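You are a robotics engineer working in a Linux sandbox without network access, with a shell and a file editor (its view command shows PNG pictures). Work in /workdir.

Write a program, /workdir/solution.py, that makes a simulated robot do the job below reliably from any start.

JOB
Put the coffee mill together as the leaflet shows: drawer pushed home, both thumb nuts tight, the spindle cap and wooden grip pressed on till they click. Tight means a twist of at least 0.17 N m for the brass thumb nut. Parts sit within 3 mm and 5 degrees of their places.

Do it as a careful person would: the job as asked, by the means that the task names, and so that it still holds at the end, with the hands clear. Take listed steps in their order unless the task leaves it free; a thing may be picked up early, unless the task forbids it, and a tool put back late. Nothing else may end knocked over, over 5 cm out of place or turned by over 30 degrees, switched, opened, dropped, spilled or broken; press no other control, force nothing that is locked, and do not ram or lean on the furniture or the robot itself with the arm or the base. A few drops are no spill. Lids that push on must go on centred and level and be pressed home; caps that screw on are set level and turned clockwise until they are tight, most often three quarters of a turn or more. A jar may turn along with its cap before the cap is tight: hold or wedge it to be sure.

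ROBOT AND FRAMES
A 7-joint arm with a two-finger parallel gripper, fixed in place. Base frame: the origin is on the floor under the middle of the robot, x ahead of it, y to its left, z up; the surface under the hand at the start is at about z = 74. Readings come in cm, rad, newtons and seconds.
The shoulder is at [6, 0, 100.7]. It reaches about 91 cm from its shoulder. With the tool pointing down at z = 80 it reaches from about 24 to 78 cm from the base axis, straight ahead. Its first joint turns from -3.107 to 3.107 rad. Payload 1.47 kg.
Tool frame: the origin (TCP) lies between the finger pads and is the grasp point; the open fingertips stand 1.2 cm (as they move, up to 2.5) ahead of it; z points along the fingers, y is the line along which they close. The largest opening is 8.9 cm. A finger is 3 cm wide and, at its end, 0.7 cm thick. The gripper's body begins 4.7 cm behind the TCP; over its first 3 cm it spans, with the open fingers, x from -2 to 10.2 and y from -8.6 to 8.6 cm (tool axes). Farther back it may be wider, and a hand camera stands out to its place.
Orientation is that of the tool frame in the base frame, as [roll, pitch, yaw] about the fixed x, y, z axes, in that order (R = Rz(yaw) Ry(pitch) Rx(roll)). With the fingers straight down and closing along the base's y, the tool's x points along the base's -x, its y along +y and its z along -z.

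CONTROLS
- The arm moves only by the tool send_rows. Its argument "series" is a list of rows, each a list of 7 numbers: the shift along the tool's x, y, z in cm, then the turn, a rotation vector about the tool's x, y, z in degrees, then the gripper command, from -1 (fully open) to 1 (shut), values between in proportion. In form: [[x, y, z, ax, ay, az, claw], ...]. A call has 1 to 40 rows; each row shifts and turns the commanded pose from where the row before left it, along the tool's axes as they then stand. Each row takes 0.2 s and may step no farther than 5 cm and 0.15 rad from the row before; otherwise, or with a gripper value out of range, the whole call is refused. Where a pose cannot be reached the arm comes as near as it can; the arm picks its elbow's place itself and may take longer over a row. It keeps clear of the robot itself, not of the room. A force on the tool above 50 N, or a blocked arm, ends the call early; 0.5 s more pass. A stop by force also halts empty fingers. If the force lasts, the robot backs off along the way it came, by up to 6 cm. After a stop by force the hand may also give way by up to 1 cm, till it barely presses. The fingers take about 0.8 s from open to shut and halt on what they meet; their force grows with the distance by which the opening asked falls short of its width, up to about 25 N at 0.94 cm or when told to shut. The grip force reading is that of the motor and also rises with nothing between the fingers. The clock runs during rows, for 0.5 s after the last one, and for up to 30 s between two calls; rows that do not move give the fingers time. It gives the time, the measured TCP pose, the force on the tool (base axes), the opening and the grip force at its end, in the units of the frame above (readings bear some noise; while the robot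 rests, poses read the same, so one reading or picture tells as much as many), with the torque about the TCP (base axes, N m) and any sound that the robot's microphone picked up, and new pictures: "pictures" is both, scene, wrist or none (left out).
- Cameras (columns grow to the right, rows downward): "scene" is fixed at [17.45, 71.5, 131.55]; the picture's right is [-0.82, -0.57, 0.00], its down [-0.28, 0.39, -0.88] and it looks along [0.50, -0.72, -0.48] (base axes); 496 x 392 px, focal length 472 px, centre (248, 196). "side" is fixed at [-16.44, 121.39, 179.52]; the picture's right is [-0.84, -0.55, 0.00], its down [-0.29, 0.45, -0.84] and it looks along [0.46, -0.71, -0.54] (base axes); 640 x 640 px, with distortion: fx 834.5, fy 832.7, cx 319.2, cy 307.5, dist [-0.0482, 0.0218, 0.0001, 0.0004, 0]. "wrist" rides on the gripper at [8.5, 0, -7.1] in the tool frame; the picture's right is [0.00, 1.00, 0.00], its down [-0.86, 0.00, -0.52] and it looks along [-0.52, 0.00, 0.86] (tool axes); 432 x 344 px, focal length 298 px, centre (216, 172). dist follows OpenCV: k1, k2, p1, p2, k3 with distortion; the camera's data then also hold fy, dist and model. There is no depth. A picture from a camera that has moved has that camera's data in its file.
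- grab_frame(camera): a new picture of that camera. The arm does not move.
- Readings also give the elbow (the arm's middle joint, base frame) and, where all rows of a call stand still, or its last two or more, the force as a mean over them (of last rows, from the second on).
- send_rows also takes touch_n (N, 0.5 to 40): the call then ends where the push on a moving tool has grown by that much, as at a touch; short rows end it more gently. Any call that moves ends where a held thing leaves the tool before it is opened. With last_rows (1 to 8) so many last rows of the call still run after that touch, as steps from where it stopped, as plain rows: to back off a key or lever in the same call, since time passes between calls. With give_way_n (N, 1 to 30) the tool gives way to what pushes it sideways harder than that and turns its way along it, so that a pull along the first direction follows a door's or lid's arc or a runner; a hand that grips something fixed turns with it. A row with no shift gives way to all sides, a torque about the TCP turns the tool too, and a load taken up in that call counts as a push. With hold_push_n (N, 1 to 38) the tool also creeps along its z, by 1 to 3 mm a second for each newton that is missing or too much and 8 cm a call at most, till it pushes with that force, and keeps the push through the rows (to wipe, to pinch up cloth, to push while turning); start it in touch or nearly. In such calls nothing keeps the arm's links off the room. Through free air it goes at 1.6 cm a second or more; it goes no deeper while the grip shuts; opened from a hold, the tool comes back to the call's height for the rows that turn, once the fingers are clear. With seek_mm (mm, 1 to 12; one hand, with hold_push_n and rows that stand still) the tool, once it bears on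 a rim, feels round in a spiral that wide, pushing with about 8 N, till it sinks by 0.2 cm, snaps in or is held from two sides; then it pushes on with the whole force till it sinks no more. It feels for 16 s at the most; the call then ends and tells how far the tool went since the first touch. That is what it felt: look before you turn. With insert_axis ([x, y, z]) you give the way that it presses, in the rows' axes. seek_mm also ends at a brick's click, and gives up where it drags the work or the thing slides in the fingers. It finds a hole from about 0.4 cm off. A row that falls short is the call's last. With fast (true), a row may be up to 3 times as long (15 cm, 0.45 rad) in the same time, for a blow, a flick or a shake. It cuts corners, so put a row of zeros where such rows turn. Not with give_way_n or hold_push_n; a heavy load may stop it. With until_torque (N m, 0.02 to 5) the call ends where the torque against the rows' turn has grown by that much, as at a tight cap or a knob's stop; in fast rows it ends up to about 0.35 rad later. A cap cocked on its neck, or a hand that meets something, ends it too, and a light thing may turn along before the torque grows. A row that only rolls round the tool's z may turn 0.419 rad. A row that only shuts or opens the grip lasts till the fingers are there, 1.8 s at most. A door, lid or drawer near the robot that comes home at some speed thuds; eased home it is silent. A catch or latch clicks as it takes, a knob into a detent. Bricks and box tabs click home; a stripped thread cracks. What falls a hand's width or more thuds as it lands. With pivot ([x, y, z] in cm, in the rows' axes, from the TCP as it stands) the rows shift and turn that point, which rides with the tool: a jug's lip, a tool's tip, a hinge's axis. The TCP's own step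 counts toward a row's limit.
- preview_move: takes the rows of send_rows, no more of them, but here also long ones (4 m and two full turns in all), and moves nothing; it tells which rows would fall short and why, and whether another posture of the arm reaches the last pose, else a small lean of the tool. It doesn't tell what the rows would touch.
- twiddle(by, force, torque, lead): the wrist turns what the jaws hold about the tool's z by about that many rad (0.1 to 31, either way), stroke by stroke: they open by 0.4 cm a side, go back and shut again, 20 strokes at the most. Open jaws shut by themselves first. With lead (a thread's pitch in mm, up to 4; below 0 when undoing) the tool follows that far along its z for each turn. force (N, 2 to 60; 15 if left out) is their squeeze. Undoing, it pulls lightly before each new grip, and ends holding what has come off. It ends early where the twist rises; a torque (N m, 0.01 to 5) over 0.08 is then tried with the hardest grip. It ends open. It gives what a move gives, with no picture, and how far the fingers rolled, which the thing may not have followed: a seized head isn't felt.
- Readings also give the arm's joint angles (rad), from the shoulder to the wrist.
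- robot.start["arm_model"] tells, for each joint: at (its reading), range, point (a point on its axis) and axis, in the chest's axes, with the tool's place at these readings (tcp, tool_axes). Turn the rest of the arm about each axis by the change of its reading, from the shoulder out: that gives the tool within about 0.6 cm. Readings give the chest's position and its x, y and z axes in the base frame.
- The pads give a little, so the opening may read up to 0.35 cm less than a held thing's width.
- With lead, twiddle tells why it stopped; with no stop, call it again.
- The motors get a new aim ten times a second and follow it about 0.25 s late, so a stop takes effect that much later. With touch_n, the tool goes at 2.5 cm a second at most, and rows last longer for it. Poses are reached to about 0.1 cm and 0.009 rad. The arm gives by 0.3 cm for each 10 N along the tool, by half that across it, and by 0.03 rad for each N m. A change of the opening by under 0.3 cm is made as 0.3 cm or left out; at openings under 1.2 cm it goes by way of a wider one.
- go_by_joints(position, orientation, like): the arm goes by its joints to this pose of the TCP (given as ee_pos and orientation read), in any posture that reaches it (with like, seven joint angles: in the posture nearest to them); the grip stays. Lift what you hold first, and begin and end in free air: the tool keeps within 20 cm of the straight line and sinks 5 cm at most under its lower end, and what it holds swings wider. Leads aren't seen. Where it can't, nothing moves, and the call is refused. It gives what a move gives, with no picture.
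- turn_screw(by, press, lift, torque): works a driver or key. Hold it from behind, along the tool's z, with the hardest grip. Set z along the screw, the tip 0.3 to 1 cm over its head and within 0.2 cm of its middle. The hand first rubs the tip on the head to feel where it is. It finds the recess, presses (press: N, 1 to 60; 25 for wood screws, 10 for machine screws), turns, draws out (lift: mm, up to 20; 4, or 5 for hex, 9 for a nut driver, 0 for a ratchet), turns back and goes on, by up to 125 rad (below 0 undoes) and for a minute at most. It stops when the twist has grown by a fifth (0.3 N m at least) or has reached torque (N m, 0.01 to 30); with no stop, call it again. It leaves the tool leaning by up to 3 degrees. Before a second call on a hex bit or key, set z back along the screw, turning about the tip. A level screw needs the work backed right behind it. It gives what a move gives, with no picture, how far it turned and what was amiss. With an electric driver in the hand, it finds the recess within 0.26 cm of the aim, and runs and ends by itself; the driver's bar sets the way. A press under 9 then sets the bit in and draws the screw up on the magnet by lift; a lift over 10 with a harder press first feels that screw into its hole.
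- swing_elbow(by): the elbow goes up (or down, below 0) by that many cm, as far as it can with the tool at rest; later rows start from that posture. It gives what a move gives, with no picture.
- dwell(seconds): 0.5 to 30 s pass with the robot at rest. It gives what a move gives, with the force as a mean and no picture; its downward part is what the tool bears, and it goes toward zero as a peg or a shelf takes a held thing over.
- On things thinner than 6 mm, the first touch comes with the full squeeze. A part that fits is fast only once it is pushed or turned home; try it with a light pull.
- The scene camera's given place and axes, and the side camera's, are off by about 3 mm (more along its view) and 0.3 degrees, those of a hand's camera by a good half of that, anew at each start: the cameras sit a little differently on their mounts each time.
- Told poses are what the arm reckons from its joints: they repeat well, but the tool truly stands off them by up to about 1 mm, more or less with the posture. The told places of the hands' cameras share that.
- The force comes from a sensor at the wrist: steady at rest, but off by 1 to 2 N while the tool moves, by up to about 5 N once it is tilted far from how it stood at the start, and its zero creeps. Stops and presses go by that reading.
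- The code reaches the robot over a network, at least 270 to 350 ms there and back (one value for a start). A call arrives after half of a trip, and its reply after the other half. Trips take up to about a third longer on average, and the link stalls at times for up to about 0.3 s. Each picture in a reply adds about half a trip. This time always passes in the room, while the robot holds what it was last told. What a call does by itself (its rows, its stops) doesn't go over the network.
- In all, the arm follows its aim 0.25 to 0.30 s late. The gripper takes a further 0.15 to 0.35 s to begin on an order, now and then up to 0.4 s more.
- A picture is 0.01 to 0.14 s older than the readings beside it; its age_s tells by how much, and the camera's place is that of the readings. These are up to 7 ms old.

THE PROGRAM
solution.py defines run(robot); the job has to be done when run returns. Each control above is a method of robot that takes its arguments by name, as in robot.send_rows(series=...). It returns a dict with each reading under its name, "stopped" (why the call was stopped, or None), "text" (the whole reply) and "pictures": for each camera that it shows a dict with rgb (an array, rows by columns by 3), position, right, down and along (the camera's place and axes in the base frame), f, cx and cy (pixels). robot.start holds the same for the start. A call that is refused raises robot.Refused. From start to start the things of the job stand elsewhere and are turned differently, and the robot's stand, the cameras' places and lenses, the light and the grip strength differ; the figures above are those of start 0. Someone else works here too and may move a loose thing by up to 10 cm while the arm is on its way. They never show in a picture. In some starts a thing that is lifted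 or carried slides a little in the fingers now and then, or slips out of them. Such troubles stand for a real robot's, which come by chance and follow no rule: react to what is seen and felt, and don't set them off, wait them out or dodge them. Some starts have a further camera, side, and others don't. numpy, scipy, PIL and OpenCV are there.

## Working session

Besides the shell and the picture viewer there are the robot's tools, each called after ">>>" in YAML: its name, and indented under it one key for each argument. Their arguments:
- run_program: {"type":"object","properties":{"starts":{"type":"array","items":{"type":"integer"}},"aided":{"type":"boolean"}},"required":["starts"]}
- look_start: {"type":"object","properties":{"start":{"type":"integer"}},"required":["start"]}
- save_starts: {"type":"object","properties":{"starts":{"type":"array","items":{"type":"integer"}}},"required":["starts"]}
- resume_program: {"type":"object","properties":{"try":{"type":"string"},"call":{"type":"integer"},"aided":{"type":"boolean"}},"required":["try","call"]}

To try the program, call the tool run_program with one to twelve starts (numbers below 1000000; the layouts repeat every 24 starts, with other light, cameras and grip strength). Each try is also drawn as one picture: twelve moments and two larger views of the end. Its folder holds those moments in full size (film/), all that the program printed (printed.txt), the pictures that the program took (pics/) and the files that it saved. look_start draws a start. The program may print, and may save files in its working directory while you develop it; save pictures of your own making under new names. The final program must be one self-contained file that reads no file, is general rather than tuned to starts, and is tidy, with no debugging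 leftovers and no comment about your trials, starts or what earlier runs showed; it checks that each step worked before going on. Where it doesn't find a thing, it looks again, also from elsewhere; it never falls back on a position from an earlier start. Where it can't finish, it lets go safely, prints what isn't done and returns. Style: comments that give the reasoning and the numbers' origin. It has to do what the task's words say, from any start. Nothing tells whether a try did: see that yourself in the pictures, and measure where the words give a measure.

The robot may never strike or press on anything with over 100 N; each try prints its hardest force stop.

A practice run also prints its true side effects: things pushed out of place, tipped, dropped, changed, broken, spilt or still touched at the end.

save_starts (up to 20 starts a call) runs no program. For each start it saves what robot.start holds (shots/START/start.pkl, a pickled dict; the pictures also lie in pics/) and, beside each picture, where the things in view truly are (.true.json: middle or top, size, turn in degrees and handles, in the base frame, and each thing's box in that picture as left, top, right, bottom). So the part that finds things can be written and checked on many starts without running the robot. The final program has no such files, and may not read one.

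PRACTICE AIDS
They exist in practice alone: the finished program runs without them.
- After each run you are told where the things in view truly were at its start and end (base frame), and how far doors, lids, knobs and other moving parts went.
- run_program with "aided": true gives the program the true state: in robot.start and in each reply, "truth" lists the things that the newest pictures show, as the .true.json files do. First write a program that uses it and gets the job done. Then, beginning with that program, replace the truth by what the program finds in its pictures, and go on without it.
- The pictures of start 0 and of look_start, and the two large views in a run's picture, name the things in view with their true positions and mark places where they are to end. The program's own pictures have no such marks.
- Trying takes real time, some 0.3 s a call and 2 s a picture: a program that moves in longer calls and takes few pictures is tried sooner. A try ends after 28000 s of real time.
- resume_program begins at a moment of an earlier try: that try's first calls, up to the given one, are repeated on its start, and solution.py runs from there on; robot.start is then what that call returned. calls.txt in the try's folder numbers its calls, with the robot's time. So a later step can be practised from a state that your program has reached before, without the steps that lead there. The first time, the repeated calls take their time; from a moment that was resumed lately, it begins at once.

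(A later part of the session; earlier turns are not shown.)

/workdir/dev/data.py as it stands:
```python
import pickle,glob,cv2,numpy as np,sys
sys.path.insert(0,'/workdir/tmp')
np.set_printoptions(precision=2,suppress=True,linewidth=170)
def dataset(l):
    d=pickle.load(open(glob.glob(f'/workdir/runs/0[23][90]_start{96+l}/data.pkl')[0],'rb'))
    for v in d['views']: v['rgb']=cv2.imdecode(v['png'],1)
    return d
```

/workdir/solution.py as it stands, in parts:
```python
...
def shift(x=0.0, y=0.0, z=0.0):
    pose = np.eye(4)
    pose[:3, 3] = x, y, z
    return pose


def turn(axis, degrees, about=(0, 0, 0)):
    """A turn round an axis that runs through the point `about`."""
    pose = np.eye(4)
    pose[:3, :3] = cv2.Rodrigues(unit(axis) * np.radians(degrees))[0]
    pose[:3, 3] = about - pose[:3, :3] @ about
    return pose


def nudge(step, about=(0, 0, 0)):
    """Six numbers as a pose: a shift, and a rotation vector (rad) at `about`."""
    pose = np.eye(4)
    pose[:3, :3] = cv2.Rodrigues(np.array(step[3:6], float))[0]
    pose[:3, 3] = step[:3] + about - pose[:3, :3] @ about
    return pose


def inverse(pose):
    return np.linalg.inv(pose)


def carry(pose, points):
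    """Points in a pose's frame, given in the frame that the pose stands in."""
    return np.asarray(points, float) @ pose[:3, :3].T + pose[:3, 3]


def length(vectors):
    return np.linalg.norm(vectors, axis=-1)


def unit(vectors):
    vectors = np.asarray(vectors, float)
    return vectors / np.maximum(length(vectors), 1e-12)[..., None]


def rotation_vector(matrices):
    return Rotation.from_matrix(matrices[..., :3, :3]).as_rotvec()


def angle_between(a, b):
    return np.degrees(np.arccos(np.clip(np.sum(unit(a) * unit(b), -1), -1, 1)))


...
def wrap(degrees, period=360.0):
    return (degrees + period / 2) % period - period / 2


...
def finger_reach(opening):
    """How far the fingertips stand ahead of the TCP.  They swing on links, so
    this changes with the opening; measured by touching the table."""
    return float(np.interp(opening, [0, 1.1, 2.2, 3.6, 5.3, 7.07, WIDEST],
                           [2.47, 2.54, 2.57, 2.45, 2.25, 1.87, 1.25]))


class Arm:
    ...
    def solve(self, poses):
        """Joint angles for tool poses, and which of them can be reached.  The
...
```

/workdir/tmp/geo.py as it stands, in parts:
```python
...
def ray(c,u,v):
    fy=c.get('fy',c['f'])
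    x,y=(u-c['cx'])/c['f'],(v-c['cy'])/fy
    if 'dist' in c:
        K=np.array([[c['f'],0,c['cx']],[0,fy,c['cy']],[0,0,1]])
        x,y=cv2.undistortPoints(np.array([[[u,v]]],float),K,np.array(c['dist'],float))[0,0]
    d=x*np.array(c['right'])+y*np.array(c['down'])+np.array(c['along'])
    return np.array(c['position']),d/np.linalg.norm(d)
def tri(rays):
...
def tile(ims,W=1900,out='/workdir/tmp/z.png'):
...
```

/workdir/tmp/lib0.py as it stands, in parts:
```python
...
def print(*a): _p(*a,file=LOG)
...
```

View /workdir/tmp/z.png

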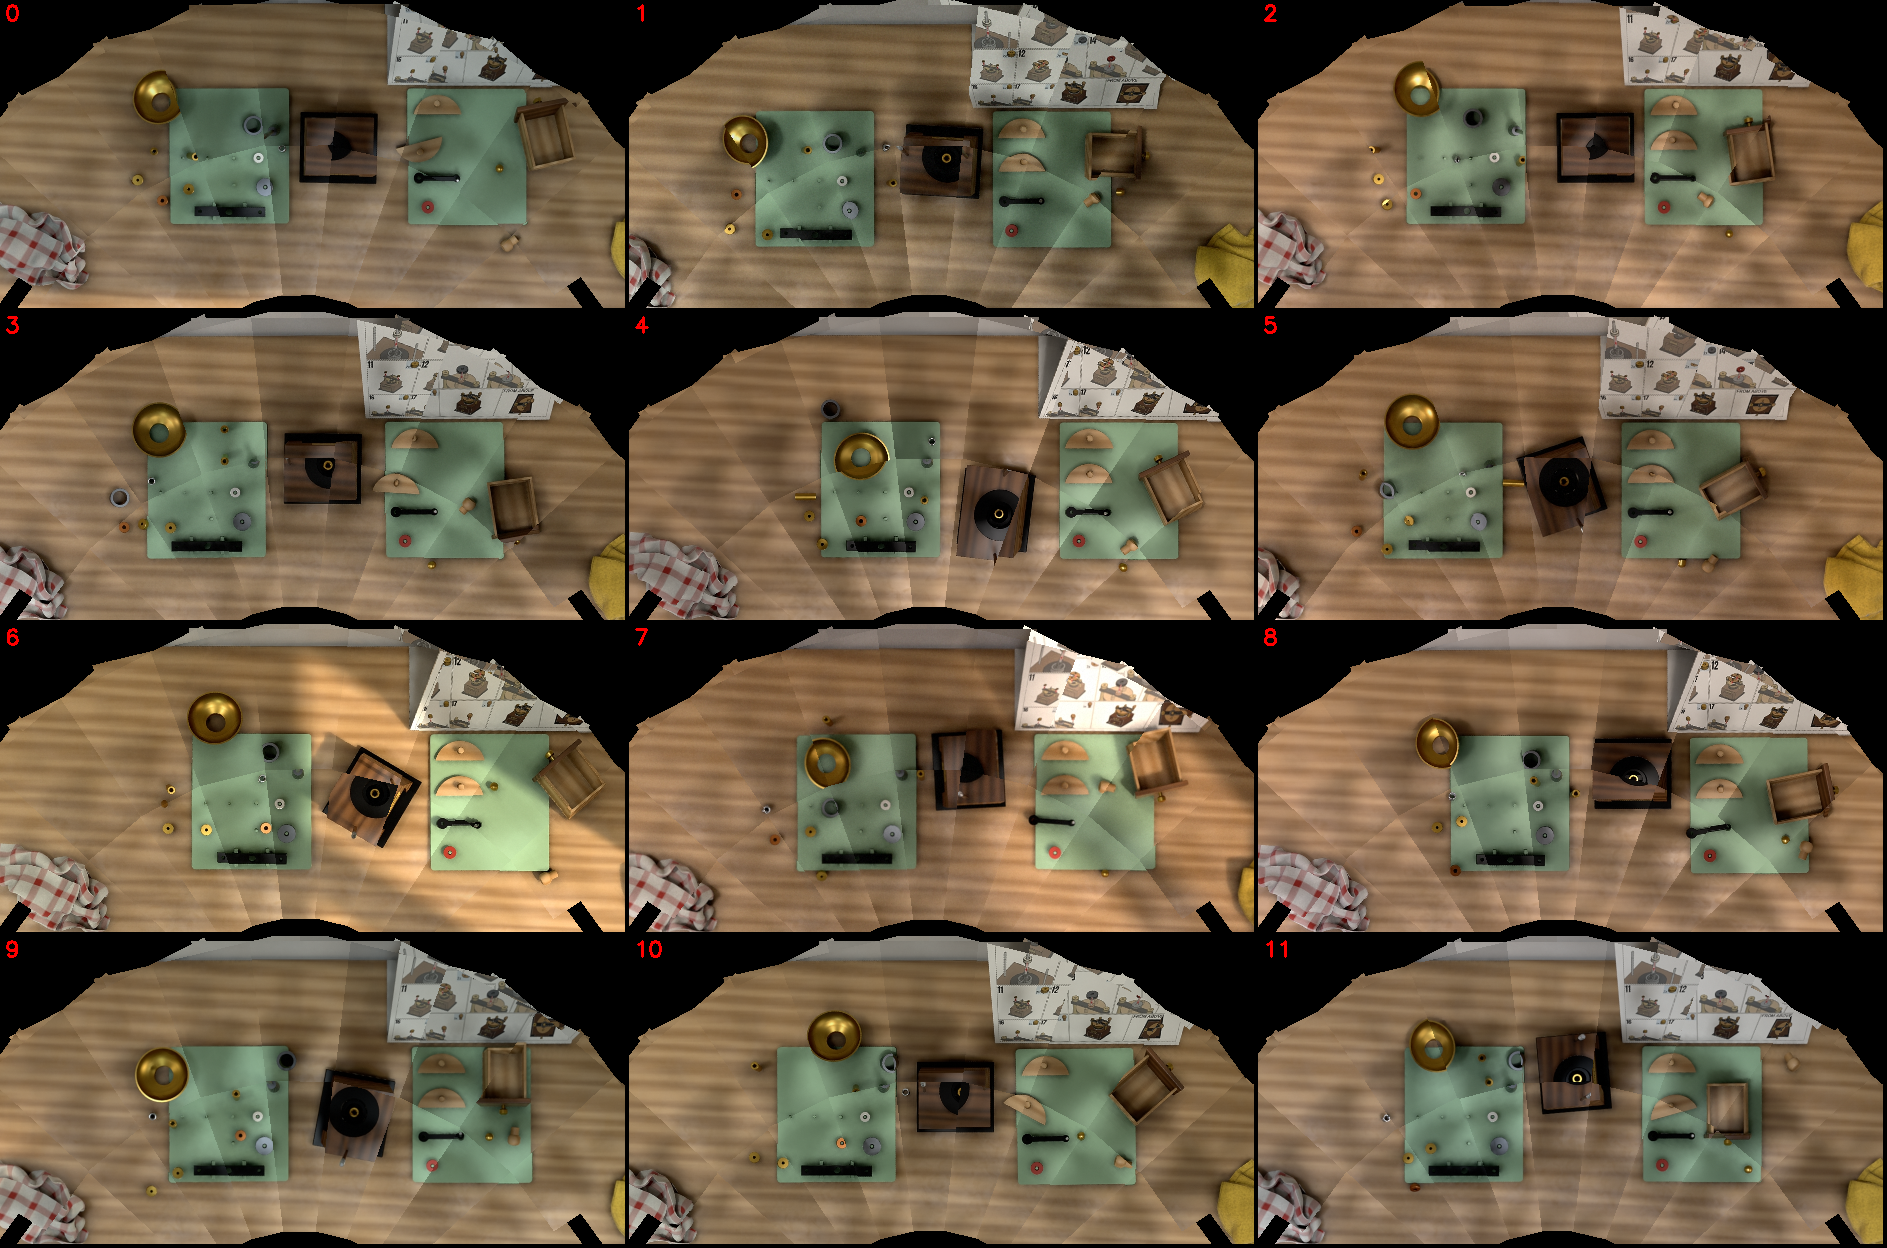

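View /workdir/tmp/z2.png

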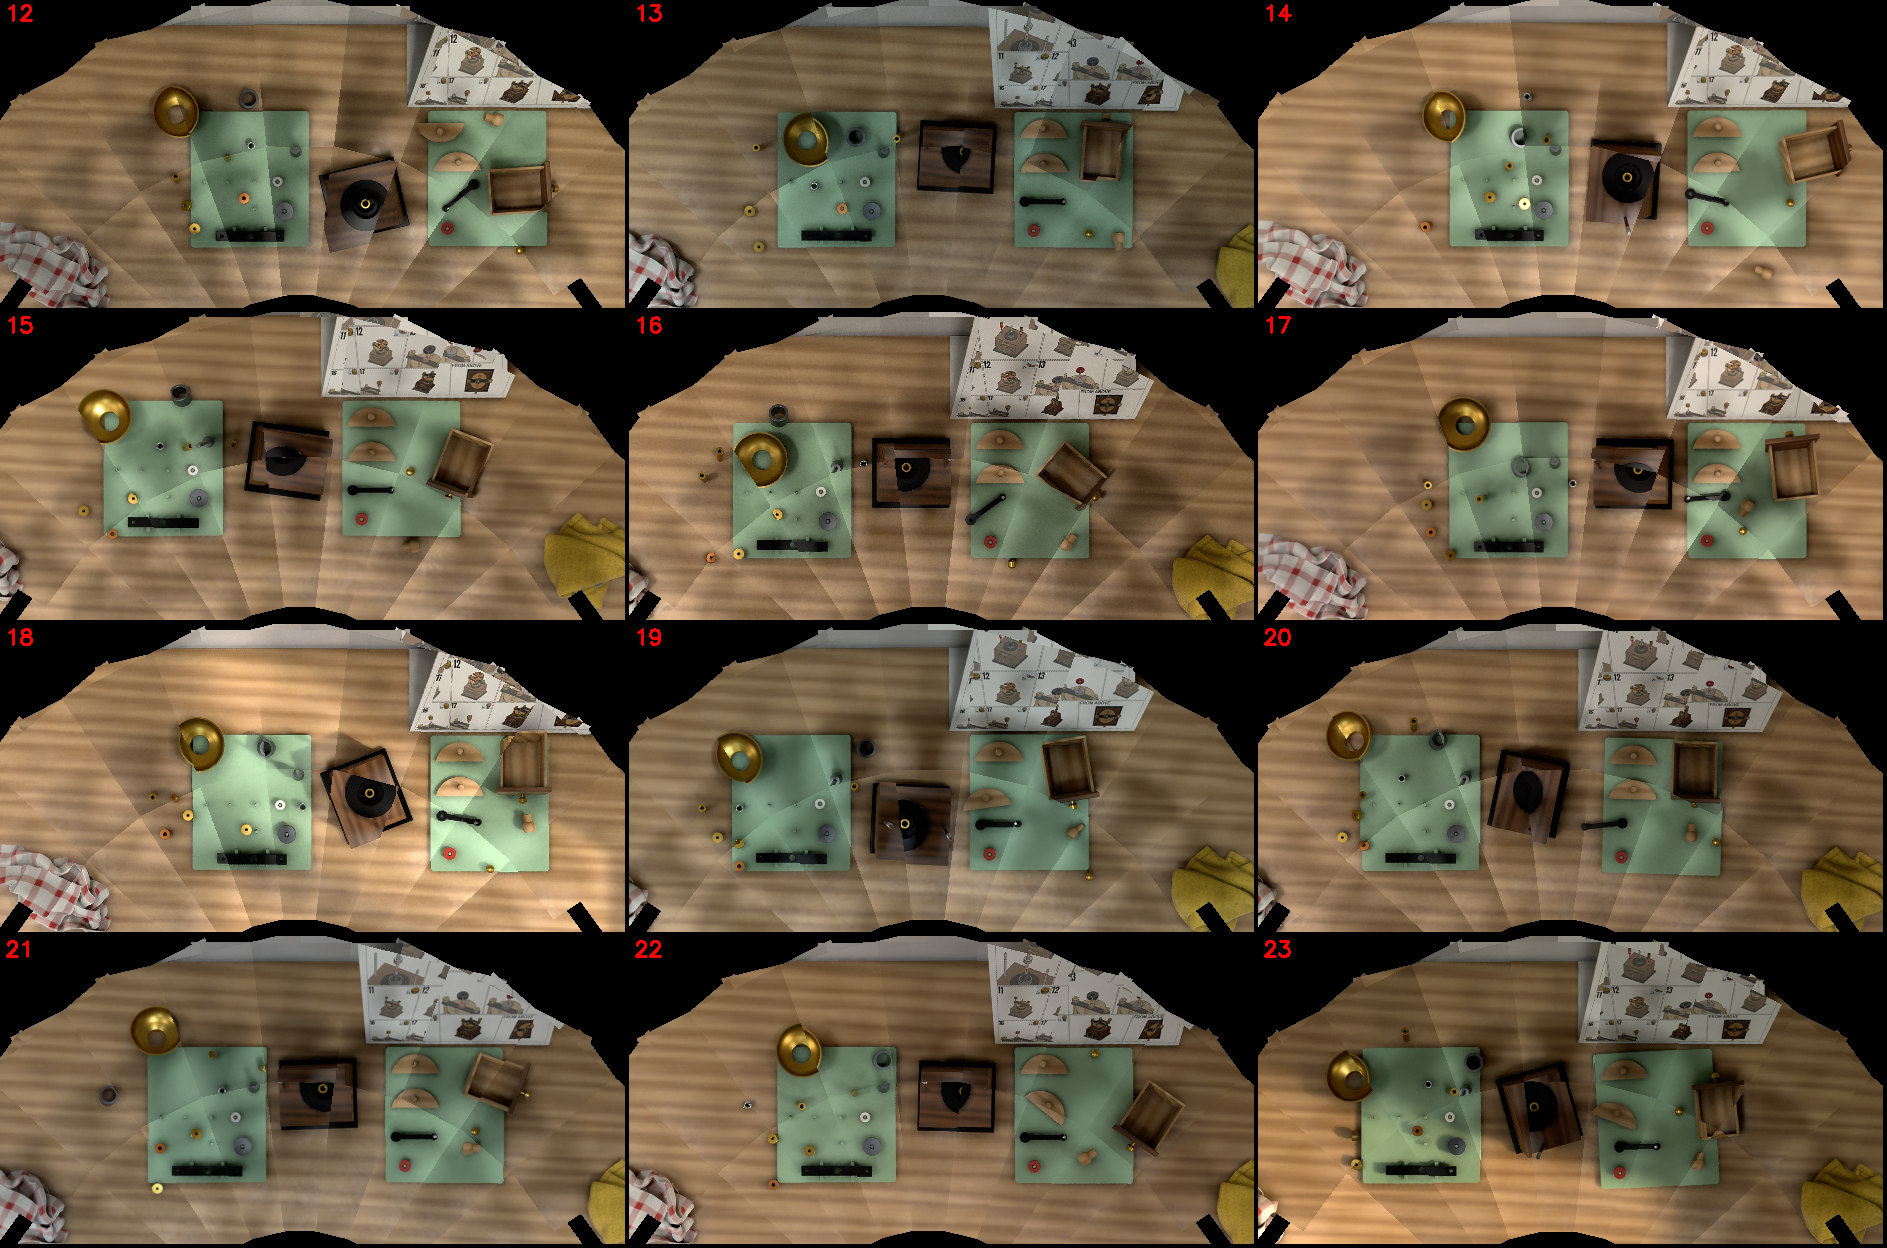

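```bash
cd /workdir/src
cat > c_shapes.py <<'EOF'


# ---------------------------------------------------------------- solid models

def box(x0, x1, y0, y1):
    return np.array([[x0, y0], [x1, y0], [x1, y1], [x0, y1]], float)


def arc(radius, x=0.0, y=0.0, start=0.0, end=352.5, count=48):
    angles = np.radians(np.linspace(start, end, count))
    return np.c_[x + radius * np.cos(angles), y + radius * np.sin(angles)]


def tube(inner, outer, top, foot=0.0):
    return box(inner, outer, foot, top)


def around(loop, spacing):
    """Walk round an anticlockwise loop.  Gives its corners with the outward
    normals before and after them, and evenly spread points with their normal."""
    sides = np.roll(loop, -1, 0) - loop
    normals = unit(sides[:, ::-1] * [1, -1])
    ends = np.cumsum(length(sides))
    count = max(12, int(ends[-1] / spacing))
    along = (np.arange(count) + 0.5) * ends[-1] / count
    side = np.searchsorted(ends, along)
    points = loop[side] + sides[side] - unit(sides[side]) * (ends[side] - along)[:, None]
    return (loop, np.roll(normals, 1, 0), normals), (points, normals[side])


class Solid:
    """A flat outline with holes, either drawn along z between two heights or,
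    without heights, turned round z.  Loops run anticlockwise."""

    def __init__(self, outline, heights=None, holes=(), at=np.eye(4)):
        self.loops = [np.array(outline, float)] + [hole[::-1] for hole in holes]
        self.heights, self.at, self.back = heights, at, inverse(at)
        low, high = self.loops[0].min(0), self.loops[0].max(0)
        if heights:
            self.bounds = np.array([[*low, heights[0]], [*high, heights[1]]])
        else:
            self.bounds = np.array([[-high[0], -high[0], low[1]], [high[0], high[0], high[1]]])
        self.middle = carry(at, self.bounds.mean(0))
        self.radius = length(self.bounds[1] - self.bounds[0]) / 2
        self.cell = max(0.02, (high - low).max() / 400)
        self.corner = low - 1.5
        self.cells = np.ceil((high - low + 3) / self.cell).astype(int)

    @cached_property
    def table(self):
        """The signed distance to the outline on a fine grid."""
        mask = np.zeros(self.cells[::-1], np.uint8)
        drawn = [[loop for loop in self.loops]] + ([] if self.heights else [[self.loops[0] * [-1, 1]]])
        for loops in drawn:     # a turned outline is mirrored, so that its axis is no surface
            cv2.fillPoly(mask, [np.int32((loop - self.corner) / self.cell * 16) for loop in loops], 1, shift=4)
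        outside, inside = (cv2.distanceTransform(m, cv2.DIST_L2, 0) for m in (1 - mask, mask))
        return np.where(mask, 1 - inside, outside) * np.float32(self.cell)

    def distance(self, points):
        """Signed distance of points that are given in the solid's own frame."""
        x, y, z = points[..., 0], points[..., 1], points[..., 2]
        u, v = (x, y) if self.heights else (np.hypot(x, y), z)
        u, v = (u - self.corner[0]) / self.cell, (v - self.corner[1]) / self.cell
        i, j = np.clip(u, 0, self.cells[0] - 1), np.clip(v, 0, self.cells[1] - 1)
        flat = self.table[(j + 0.5).astype(int), (i + 0.5).astype(int)] + np.hypot(u - i, v - j) * self.cell
        if not self.heights:
            return flat
        beyond = np.maximum(self.heights[0] - z, z - self.heights[1])
        return np.where((flat > 0) & (beyond > 0), np.hypot(flat, beyond), np.maximum(flat, beyond))

    def blocks(self, points, eye):
        """Which lines from points to an eye pass through the solid."""
        points, eye = carry(self.back, points), carry(self.back, eye)
        rays = unit(eye - points) + 1e-9
        cuts = (self.bounds[:, None] - points) / rays
        enter = np.maximum(cuts.min(0).max(1), 0.12)
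        leave = np.minimum(cuts.max(0).min(1), length(eye - points))
        hit = leave > enter
        if hit.any():
            enter, inside = enter[hit, None], (leave - enter)[hit, None]
            along = enter + inside * np.linspace(0.03, 0.97, int(np.clip(inside.max() / 0.2, 4, 32)))
            hit[hit] = self.distance(points[hit, None] + along[..., None] * rays[hit, None]).min(1) < -0.015
        return hit

    def edges(self, spacing):
        """Bits of edge: place, direction and the normals of the two faces that
        meet there.  Round faces count as many narrow flat ones."""
        bits = []

        def add(*vectors):
            bits.append(np.stack(np.broadcast_arrays(*vectors), -2).reshape(-1, 4, 3))

        def level(flat, z):
            return np.c_[flat, np.full(len(flat), z)]

        def spun(flat, angles):
            r, z = np.moveaxis(np.atleast_2d(flat)[:, None], -1, 0)
            return np.stack(np.broadcast_arrays(r * np.cos(angles), r * np.sin(angles), z), -1)

        for loop in self.loops:
            (corners, before, after), (points, normals) = around(loop, spacing)
            if self.heights:
                for z, face in zip(self.heights, (-Z, Z)):
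                    add(level(points, z), np.cross(Z, level(normals, 0)), level(normals, 0), face)
                for z in np.arange(self.heights[0] + spacing / 2, self.heights[1], spacing):
                    add(level(corners, z), Z, level(before, 0), level(after, 0))
                continue
            for corner, a, b in zip(corners, before, after):
                if corner[0] > 0:
                    angles = np.linspace(0, 2 * np.pi, max(12, int(6.3 * corner[0] / spacing)), False)
                    add(spun(corner, angles), spun([1, 0], angles + np.pi / 2), spun(a, angles), spun(b, angles))
            keep = (points[:, 0] > 0.01) & (np.abs(normals[:, 0]) > 0.05)
            points, normals, angles = points[keep], normals[keep], np.radians(np.arange(0, 360, 10))
            add(spun(points, angles), spun(normals[:, ::-1] * [-1, 1], angles),
                spun(normals, angles - np.radians(5)), spun(normals, angles + np.radians(5)))
        bits = np.concatenate(bits) @ self.at[:3, :3].T
        bits[:, 0] += self.at[:3, 3]
        return bits


class Shape:
    """Solids that move as one."""

    def __init__(self, *solids):
        self.solids = solids
        corners = np.concatenate([carry(s.at, list(itertools.product(*s.bounds.T))) for s in solids])
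        self.bounds = np.array([corners.min(0), corners.max(0)])
        self.middle = self.bounds.mean(0)
        self.size = (self.bounds[1] - self.bounds[0]).max() / 2
        self.radius = length(corners - self.middle).max()
        self.spacing = float(np.clip(self.size / 16, 0.14, 0.4))

    def distance(self, points):
        return np.min([s.distance(carry(s.back, points)) for s in self.solids], 0)

    @cached_property
    def edges(self):
        """The bits of edge that lie on the surface, and which of them are creases.
        A ring of points round a crease is far from half buried."""
        bits = np.concatenate([solid.edges(self.spacing) for solid in self.solids])
        ring = arc(0.12, start=11.25, end=348.75, count=16)
        buried = (self.distance(bits[:, None, 0] + ring[:, :1] * bits[:, None, 2] + ring[:, 1:] * np.cross(
            bits[:, 1], bits[:, 2])[:, None]) < 0).mean(1)
        sharp = angle_between(bits[:, 2], bits[:, 3]) > 35
        keep = (buried < 0.85) & ~(sharp & (np.abs(buried - 0.5) < 0.05))
        return bits[keep], sharp[keep], buried[keep] > 0.55

    @cached_property
    def skin(self):
        """Points spread over the surface, one to each cell of a grid."""
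        points = self.edges[0][:, 0]
        return points[np.unique(np.round(points / (3 * self.spacing)), axis=0, return_index=True)[1]]

    @cached_property
    def core(self):
        """Points inside: whichever way it is seen, their pixels show this shape."""
        points = np.random.default_rng(0).uniform(*self.bounds, (4000, 3))
        return points[self.distance(points) < -0.04][:120]


def lathe(*outline):
    return Shape(Solid(outline))


@lru_cache(maxsize=32)
def fingers(opening, grow=0.0):
    """Both fingers as the wrist camera sees them, made larger by `grow`."""
    tip = finger_reach(opening) + grow
    outline = np.array([[-grow, tip], [-grow, tip - 9], [4.2 + grow, tip - 9],
                        [2.3 + grow, tip - 4.3], [0.7 + grow, tip]]) + [opening / 2, 0]
    upright = turn(Z, 90) @ turn(X, 90)
    return Shape(*(Solid(outline, (-1.5 - grow, 1.5 + grow), at=turn(Z, side) @ upright) for side in (0, 180)))


# The models' sizes were measured in close pictures and between the fingers.  A
# part's frame has its origin under its axis, z up as it sits in the mill.  The
# mill's x points to the right as seen from its front, and its y to the back.
STUD = 6.8                      # the studs stand this far to either side of the spindle
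BOLT = [(0, 0), (0.34, 0), (0.34, 6.7), (0.22, 6.85), (0, 6.85)]
MILL = Shape(
    Solid(box(-8.8, 8.8, -8.3, 7.7), (0, 1.2)),
    Solid([(-7.8, -6.5), (-4.8, -6.5), (-4.8, 5.3), (4.8, 5.3), (4.8, -6.5), (7.8, -6.5),
           (7.8, 6.5), (-7.8, 6.5)], (1.2, 5.4)),
    Solid(box(-7.8, 7.8, -6.5, 6.5), (5.4, 9.0), holes=[arc(2.6)]),
    Solid([(1.7, 5.5), (2.7, 5.5), (2.7, 9.0), (4.3, 9.0), (4.3, 9.3), (2.25, 9.3), (2.25, 7.8), (1.7, 7.8)]),
    Solid(tube(0.5, 0.85, 7.0, 6.0)),
    Solid(BOLT, at=shift(STUD, 0, 9)), Solid(BOLT, at=shift(-STUD, 0, 9)))
DRAWER = Shape(
    Solid(box(-4.4, 4.4, 0, 11.3), (0, 0.4)),
    Solid([(-4.4, 0), (-3.92, 0), (-3.92, 10.82), (3.92, 10.82), (3.92, 0), (4.4, 0),
           (4.4, 11.3), (-4.4, 11.3)], (0.4, 4.0)),
    Solid(box(-5.4, 5.4, -1, 0), (0, 4.8)),
    Solid([(0, 0), (0.5, 0), (0.5, 1.2), (1.0, 1.2), (1.0, 2.0), (0.6, 2.2), (0, 2.2)],
          at=shift(0, -1, 2.4) @ turn(X, 90)))
BURR = lathe(*tube(1.58, 2.1, 2.6))
SPINDLE = Shape(
    Solid([(0, 0), (0.4, 0), (0.4, 1.4), (1.3, 1.4), (0.9, 4.2), (0.4, 4.2), (0.4, 10.4), (0.3, 10.4),
           (0.3, 13.15), (0.2, 13.3), (0, 13.3)]),
    Solid(arc(0.4, start=30, end=330, count=6), (10.4, 12.0)))
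SPRING = lathe(*tube(0.6, 0.8, 2.0))
COLLAR = lathe(*tube(0.46, 1.1, 0.8))
PILLAR = lathe(*tube(0.4, 0.8, 4.7))
HOPPER = lathe((2.2, 0), (2.65, 0), (2.65, 1.0), (3.9, 1.7), (4.9, 2.8), (5.55, 4.2), (5.2, 4.2),
               (4.6, 3.0), (3.6, 1.9), (2.2, 1.2))
BRIDGE = Shape(Solid(box(-8, 8, -1.1, 1.1), (0, 0.8), holes=[arc(0.75), arc(0.4, STUD), arc(0.4, -STUD)]))
BUSH = lathe((0.46, 0), (0.65, 0), (0.65, 0.8), (1.2, 0.8), (1.2, 1.5), (0.46, 1.5))
NUT = lathe((0.35, 0), (0.7, 0), (0.7, 0.4), (1.2, 0.4), (1.2, 1.4), (0.35, 1.4))
KNOB = 3.35                     # from the middle of a lid's round edge to its knob
LID = Shape(
    Solid(arc(5.55, 0, 0, 12.5, 167.5, 24), (0.35, 0.7)),
    Solid(arc(5.1, 0, 0, 15, 165, 24), (0, 0.35)),
    Solid(tube(0, 0.7, 2.3, 0.7), at=shift(0, KNOB)))
WHEEL = lathe(*tube(0.46, 2.0, 0.8))
WASHER = lathe(*tube(0.46, 1.4, 0.4))
THROW = 8.5                     # from the crank's hub to its pin
CRANK = Shape(
    Solid(tube(0.4, 1.2, 1.4)),
    Solid(box(1.0, THROW, -0.55, 0.55), (0.1, 0.7)),
    Solid([(0, 0), (0.8, 0), (0.8, 0.8), (0.33, 0.8), (0.33, 3.2), (0, 3.2)], at=shift(THROW)))
CAP = lathe((0.33, 0), (0.9, 0), (0.9, 1.2), (0.8, 1.48), (0.58, 1.68), (0.3, 1.78), (0, 1.8), (0, 1.2), (0.33, 1.2))
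GRIP = lathe((0.36, 0), (1.0, 0), (1.0, 1.7), (1.25, 2.0), (1.4, 2.4), (1.4, 3.2), (1.28, 3.6), (1.05, 4.0),
             (0, 4.0), (0, 2.4), (0.36, 2.4))
BOARD = 0.8                     # the two green boards are 31 x 27 cm and this thick
SLAB = Solid(np.concatenate([arc(0.6, x * 14.9, y * 12.9, a, a + 90, 5) for x, y, a in
                             ((1, 1, 0), (-1, 1, 90), (-1, -1, 180), (1, -1, 270))]), (0, BOARD))
EOF
cat > d_view.py <<'EOF'


# ---------------------------------------------------------------- pictures

class Thing:
    """A shape at a pose; the pose is None while nobody knows where it is."""

    def __init__(self, shape, pose=None):
        self.shape, self.pose = shape, pose

    @property
    def middle(self):
        return carry(self.pose, self.shape.middle)

    def distance(self, points):
        return self.shape.distance(carry(inverse(self.pose), points))


def told_camera(picture):
    pose = shift(*picture["position"])
    pose[:3, :3] = Rotation.from_matrix(
        np.transpose([picture["right"], picture["down"], picture["along"]])).as_matrix()
    return pose


class Lens:
    """Where the wrist camera is told to sit on the hand, and by how much it is off."""

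    def __init__(self, picture, tool):
        self.mount = inverse(tool) @ told_camera(picture)
        self.error = np.eye(4)


class View:
    """One picture of the wrist camera, with its sharp edges."""

    BINS = 8                    # edge directions that the coarse search tells apart
    TWIST = 2.5                 # an edge that is 23 degrees askew counts as 2 px away

    def __init__(self, picture, lens, opening):
        self.rgb, self.lens, self.opening = picture["rgb"], lens, opening
        self.told = told_camera(picture)
        self.focal = picture["f"]
        self.centre = np.array([picture["cx"], picture["cy"]]) - 0.5
        self.size = np.array(self.rgb.shape[1::-1])
        self.tool = self.told @ inverse(lens.mount)

    @property
    def camera(self):
        return self.told @ self.lens.error

    def project(self, points):
        """Pixels of points, and their depths."""
        camera = self.camera
        local = (points - camera[:3, 3]) @ camera[:3, :3]
        depth = np.maximum(local[..., 2], 1e-3)
        return self.centre + self.focal * local[..., :2] / depth[..., None], depth

    def across(self, points, directions):
        """For bits of edge: the unit normal in the picture, and by how many
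        pixels they move along it for a shift by 1 cm along x, y and z."""
        camera = self.camera
        sight = points - camera[:3, 3]
        plane = np.cross(sight, directions)
        local = plane @ camera[:3, :2]
        scale = np.maximum(length(local), 1e-9)[..., None]
        return local / scale, plane / scale * self.focal / (sight @ camera[:3, 2])[..., None]

    def framed(self, pixels):
        return ((pixels > 3) & (pixels < self.size - 4)).all(-1)

    @cached_property
    def open_area(self):
        """The pixels that the fingers leave free."""
        mask = np.ones(self.size[::-1], np.uint8)
        for finger in fingers(round(self.opening, 1), 0.15).solids:
            corners = np.array([(*c, z) for c in finger.loops[0] for z in finger.heights])
            pixels = self.project(carry(self.tool @ finger.at, corners))[0]
            cv2.fillConvexPoly(mask, cv2.convexHull(np.int32(np.clip(pixels, -9000, 9000))), 0)
        return mask.astype(bool)

    def shows(self, points):
        pixels = self.project(points)[0]
        u, v = np.moveaxis(np.clip(pixels + 0.5, 0, self.size - 1).astype(int), -1, 0)
        return self.framed(pixels) & self.open_area[v, u]

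    @cached_property
    def edges(self):
        """Sharp edges to a fraction of a pixel, with their unit normals.  Shadows
        and the table's grain are soft, so they fail the test for a narrow peak."""
        smooth = cv2.GaussianBlur(self.rgb.astype(np.float32), (0, 0), 0.7)
        dx, dy = (cv2.Scharr(smooth, -1, *order, scale=1 / 32) for order in ((1, 0), (0, 1)))
        xx, xy, yy = ((a * b).mean(2) for a, b in ((dx, dx), (dx, dy), (dy, dy)))
        angle = np.arctan2(2 * xy, xx - yy) / 2
        strength = np.sqrt((xx + yy + np.hypot(xx - yy, 2 * xy)) / 2)
        v, u = np.nonzero(strength > max(2.0, 2.5 * np.median(strength)))
        pixels, peak = np.c_[u, v], strength[v, u]
        normals = np.c_[np.cos(angle[v, u]), np.sin(angle[v, u])]
        far_back, back, front, far_front = (ndimage.map_coordinates(
            strength, (pixels + step * normals).T[::-1], order=1, mode="nearest") for step in (-2.5, -1, 1, 2.5))
        keep = (peak >= back) & (peak > front) & (np.minimum(far_back, far_front) < 0.55 * peak)
        offset = (back - front)[keep] / (2 * (back + front - 2 * peak)[keep])
        return pixels[keep] + offset[:, None] * normals[keep], normals[keep]

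    def keyed(self, pixels, normals):
        """Pixels with two more coordinates for the edge's direction, whichever side is dark."""
        x, y = normals.T
        return np.c_[pixels, self.TWIST * (x * x - y * y), self.TWIST * 2 * x * y]

    @cached_property
    def tree(self):
        return cKDTree(self.keyed(*self.edges))

    def bin_of(self, normals):
        return np.arctan2(normals[..., 1], normals[..., 0]) / np.pi * self.BINS

    @cached_property
    def gaps(self):
        """For each direction, the distance to the next such edge in quarter pixels."""
        pixels, normals = self.edges
        maps = np.ones((self.BINS, *self.size[::-1]), np.uint8)
        for number, plane in enumerate(maps):
            u, v = np.clip(pixels + 0.5, 0, self.size - 1).astype(int)[
                np.abs(wrap(self.bin_of(normals) - number, self.BINS)) < 0.9].T
            plane[v, u] = 0
            plane[:] = np.minimum(4 * cv2.distanceTransform(plane, cv2.DIST_L2, 3), 255)
        return maps

    def hidden(self, points, things):
        """Which points lie behind one of the things."""
        eye = self.camera[:3, 3]
        hidden = np.zeros(len(points), bool)
        if not len(points):
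            return hidden
        middle = points.mean(0)
        spread, sight = length(points - middle).max(), eye - middle

        def in_line(centre, radius):
            along = np.clip((centre - middle) @ sight / (sight @ sight), 0, 1)
            return length(middle + along * sight - centre) < radius + spread * (1 - along) + 0.5

        for thing in things:
            if in_line(thing.middle, thing.shape.radius):
                back = inverse(thing.pose)
                for solid in thing.shape.solids:
                    if in_line(carry(thing.pose, solid.middle), solid.radius):
                        hidden |= solid.blocks(carry(back, points), carry(back, eye))
        return hidden

    def outline(self, thing, others=(), held=False):
        """The numbers of a thing's bits of edge that should show in this picture."""
        bits = thing.shape.edges[0]
        numbers = np.nonzero(facing(thing.shape, carry(inverse(thing.pose), self.camera[:3, 3])))[0]
        points = carry(thing.pose, bits[numbers, 0])
        if held:                # it lies between the fingers, not behind them
            others = [*others, Thing(fingers(round(self.opening, 1)), self.tool)]
        numbers = numbers[self.framed(self.project(points)[0]) if held else self.shows(points)]
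        points = carry(thing.pose, bits[numbers, 0] + 0.02 * (bits[numbers, 2] + bits[numbers, 3]))
        return numbers[~self.hidden(points, [thing, *others])]

    def match(self, thing, numbers, reach):
        """Pair bits of a thing's edge with the picture's edges.  Gives their places,
        their motion as in `across`, the pixels by which they miss, and their length in pixels."""
        bits = thing.shape.edges[0][numbers]
        points, directions = carry(thing.pose, bits[:, 0]), bits[:, 1] @ thing.pose[:3, :3].T
        pixels = self.project(points)[0]
        normals, motion = self.across(points, directions)
        _, found = self.tree.query(self.keyed(pixels, normals), distance_upper_bound=np.hypot(reach, 2.2))
        lost = found == self.tree.n
        miss = np.sum((self.edges[0][np.where(lost, 0, found)] - pixels) * normals, 1)
        span = length(self.project(points + thing.shape.spacing * directions)[0] - pixels)
        return points, motion, np.where(lost, 99.0, miss), span


def facing(shape, eye):
    """Which bits of edge show toward an eye: creases with a face turned to it
    (both faces, in a hollow), and the outlines of round faces."""
    bits, sharp, hollow = shape.edges
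    first, second = (np.einsum("nk,...nk->...n", bits[:, face], eye[..., None, :] - bits[:, 0]) > 0 for face in (2, 3))
    return np.where(sharp, first | second, (first != second) & ~hollow)


def weights(miss, span, reach):
    """Tukey's weights; each 4 px of edge count as one reading that is good to half a pixel."""
    return np.clip(1 - (miss / reach) ** 2, 0, 1) ** 2 * span


LOOSE = (3, 3, 3, 60, 60, 60)   # how far a pose may be off: cm along x, y, z and degrees round them
STANDING = (3, 3, 0.05, 0.1, 0.1, 60)


def fit(thing, views, others=(), doubt=LOOSE, axes=np.eye(4), reaches=(5, 3, 2, 1.5), held=False, pivot=None):
    """Move a thing till its edges lie on those in the pictures, and give its
    score.  `doubt` tells how far its present pose may be off, along `axes`."""
    frame = np.kron(np.eye(2), axes[:3, :3])
    prior = frame @ np.diag(np.r_[doubt[:3], np.radians(doubt[3:])] ** -2.0) @ frame.T
    pivot = thing.shape.middle if pivot is None else pivot
    gone = np.zeros(6)
    for number, reach in enumerate(reaches):
        if number % 2 == 0:
            shown = [view.outline(thing, others, held) for view in views]
        for _ in range(3):
            about = carry(thing.pose, pivot)
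            matrix, pull = prior.copy(), -prior @ gone
            for view, numbers in zip(views, shown):
                points, motion, miss, span = view.match(thing, numbers, reach)
                slope = np.c_[motion, np.cross(points - about, motion)]
                weighted = slope.T * weights(miss, span, reach) / max(1, reach / 1.5) ** 2
                matrix += weighted @ slope
                pull += weighted @ miss
            step = np.linalg.solve(matrix, pull)
            thing.pose = nudge(step, about) @ thing.pose
            gone += step
    return score(thing, views, others, held)


def score(thing, views, others=(), held=False):
    """The share of a thing's visible edges that the pictures show within about
    a pixel.  Little visible edge proves little: 10 px more count as missed."""
    found, total = 0.0, 10.0
    for view in views:
        _, _, miss, span = view.match(thing, view.outline(thing, others, held), 2.5)
        found += np.sum(span * np.exp(-(miss / 1.2) ** 2))
        total += span.sum()
    return found / total


def calibrate(lens, views, things, others=()):
    """Find how the camera sits on its mount, together with the poses of large
    things that stand flat on the table and show from many sides.  The task puts
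    the mount's error at about 2 mm and 0.2 degrees."""
    doubt = np.r_[[0.2] * 3, np.radians([0.2] * 3), np.tile([3, 3, 0.1, 0.002, 0.002, 1], len(things))]
    gone = np.zeros(len(doubt))
    gone[:6] = np.r_[lens.error[:3, 3], rotation_vector(lens.error)]
    shown = [(view, number, view.outline(thing, [t for t in others if t is not thing]))
             for view in views for number, thing in enumerate(things)]
    for reach in (6, 5, 4, 3, 3, 2, 2, 1.5, 1.5):
        matrix, pull = np.diag(doubt ** -2.0), -gone / doubt ** 2
        for view, number, numbers in shown:
            points, motion, miss, span = view.match(things[number], numbers, reach)
            camera = view.camera
            slope = np.zeros((len(points), len(doubt)))
            slope[:, :6] = -np.c_[motion @ camera[:3, :3], np.cross(points - camera[:3, 3], motion) @ camera[:3, :3]]
            slope[:, 6 + 6 * number:12 + 6 * number] = np.c_[motion, np.cross(points - things[number].middle, motion)]
            # The edges of one picture share the arm's error, so together they count for less.
            weighted = slope.T * weights(miss, span, reach) / 20
            matrix += weighted @ slope
            pull += weighted @ miss
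        step = np.linalg.solve(matrix, pull)
        gone += step
        lens.error = lens.error @ nudge(step[:6])
        for thing, own in zip(things, step[6:].reshape(-1, 6)):
            thing.pose = nudge(own, thing.middle) @ thing.pose
EOF
cd ..; cat > dev/build.sh <<'EOF'
#!/bin/bash
# build.sh [dev]  -> solution.py ; always also dev/sol.py
cd /workdir; cat src/[a-z]_*.py > dev/sol.py
if [ "$1" = dev ]; then cat dev/sol.py dev/wrap.py > solution.py; elif [ "$1" = final ]; then cp dev/sol.py solution.py; fi
EOF
chmod +x dev/build.sh; dev/build.sh
cat >> dev/data.py <<'EOF'
from sol import *
from geo import tile
def views_of(d):
    lens=Lens(d['views'][0],d['views'][0]['tool']); V=[]
    for v in d['views']:
        V.append(View(v,lens,v['opening'])); V[-1].name=v['name']
    return lens,V
NAMES={'coffee mill':MILL,'ring burr':BURR,'mill spindle':SPINDLE,'coil spring':SPRING,'spring collar':COLLAR,'bean hopper':HOPPER,'brass pillar':PILLAR,'hopper lid':LID,'iron bridge':BRIDGE,'bearing bush':BUSH,'setting wheel':WHEEL,'fibre washer':WASHER,'crank handle':CRANK,'mill drawer':DRAWER,'brass thumb nut':NUT,'spindle cap':CAP,'wooden grip':GRIP}
def true_things(truth):
    out=[]
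    for t in truth:
        if t['name'] not in NAMES: continue
        s=NAMES[t['name']]; T=Thing(s,shift(*t['centre'])@turn(Z,t['yaw'])@shift(*-s.middle)); T.name=t['name']; T.tilt=t['tilt']; T.t=t; out.append(T)
    return out
def draw(view,things,k=3,focus=None,others=None,held=(),edges=True,gamma=.7,pad=14):
    im=(255*(view.rgb[...,::-1]/255.)**gamma).astype(np.uint8); o=np.zeros(2)
    if focus is not None:
        px=view.project(carry(focus.pose,focus.shape.skin))[0]; a=np.clip(px.min(0)-pad,0,view.size-20).astype(int); b=np.clip(px.max(0)+pad,a+20,view.size).astype(int)
        im=im[a[1]:b[1],a[0]:b[0]]; o=a
        if k>20: k=k/max(im.shape[:2])
    im=cv2.resize(im,None,fx=k,fy=k,interpolation=cv2.INTER_CUBIC)
    P=lambda p:tuple(np.int32(((p-o+.5)*k-.5)*8))
    if edges:
        for p in view.edges[0]: cv2.circle(im,P(p),4,(255,255,0),-1,8,3)
    for t in things:
        n=view.outline(t,[x for x in (things if others is None else others) if x is not t],t in held)
        pts,_,miss,_=view.match(t,n,2)
        for p,m in zip(view.project(pts)[0],miss): cv2.circle(im,P(p),8,(0,255,0) if abs(m)<1 else (0,0,255),-1,16,3)
    return im
EOF
cat > tmp/a.py <<'EOF'
import sys,time; sys.path.insert(0,'/workdir/dev')
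from data import *
ims=[]
for l,vs in ((13,(6,20)),(18,(5,19))):
    d=dataset(l); lens,V=views_of(d); T=true_things(d['truth'])
    t=time.time(); mill=[t for t in T if t.name=='coffee mill'][0]
    calibrate(lens,V[:23],[mill],T); print(time.time()-t,lens.error[:3,3],np.degrees(rotation_vector(lens.error)),mill.pose[:3,3],mill.t['centre'],score(mill,V,T[1:]))
    for i in vs:
        im=draw(V[i],T,2.1); m=cv2.resize(V[i].open_area.astype(np.uint8),im.shape[1::-1]); cv2.drawContours(im,cv2.findContours(m,1,1)[0],-1,(255,0,255)); ims.append(im)
tile(ims)
EOF
python3 tmp/a.py
```

```text
0.42484569549560547 [-0.09 -0.22 -0.24] [-0.    0.11 -0.08] [68.78 -6.45 73.78] [68.6, -6.4, 81.9] 0.5687539823976312
0.38850879669189453 [-0.15 -0.07 -0.01] [-0.1  -0.12 -0.1 ] [ 64.99 -15.25  73.88] [64.9, -15.0, 81.9] 0.6453105726619214
```

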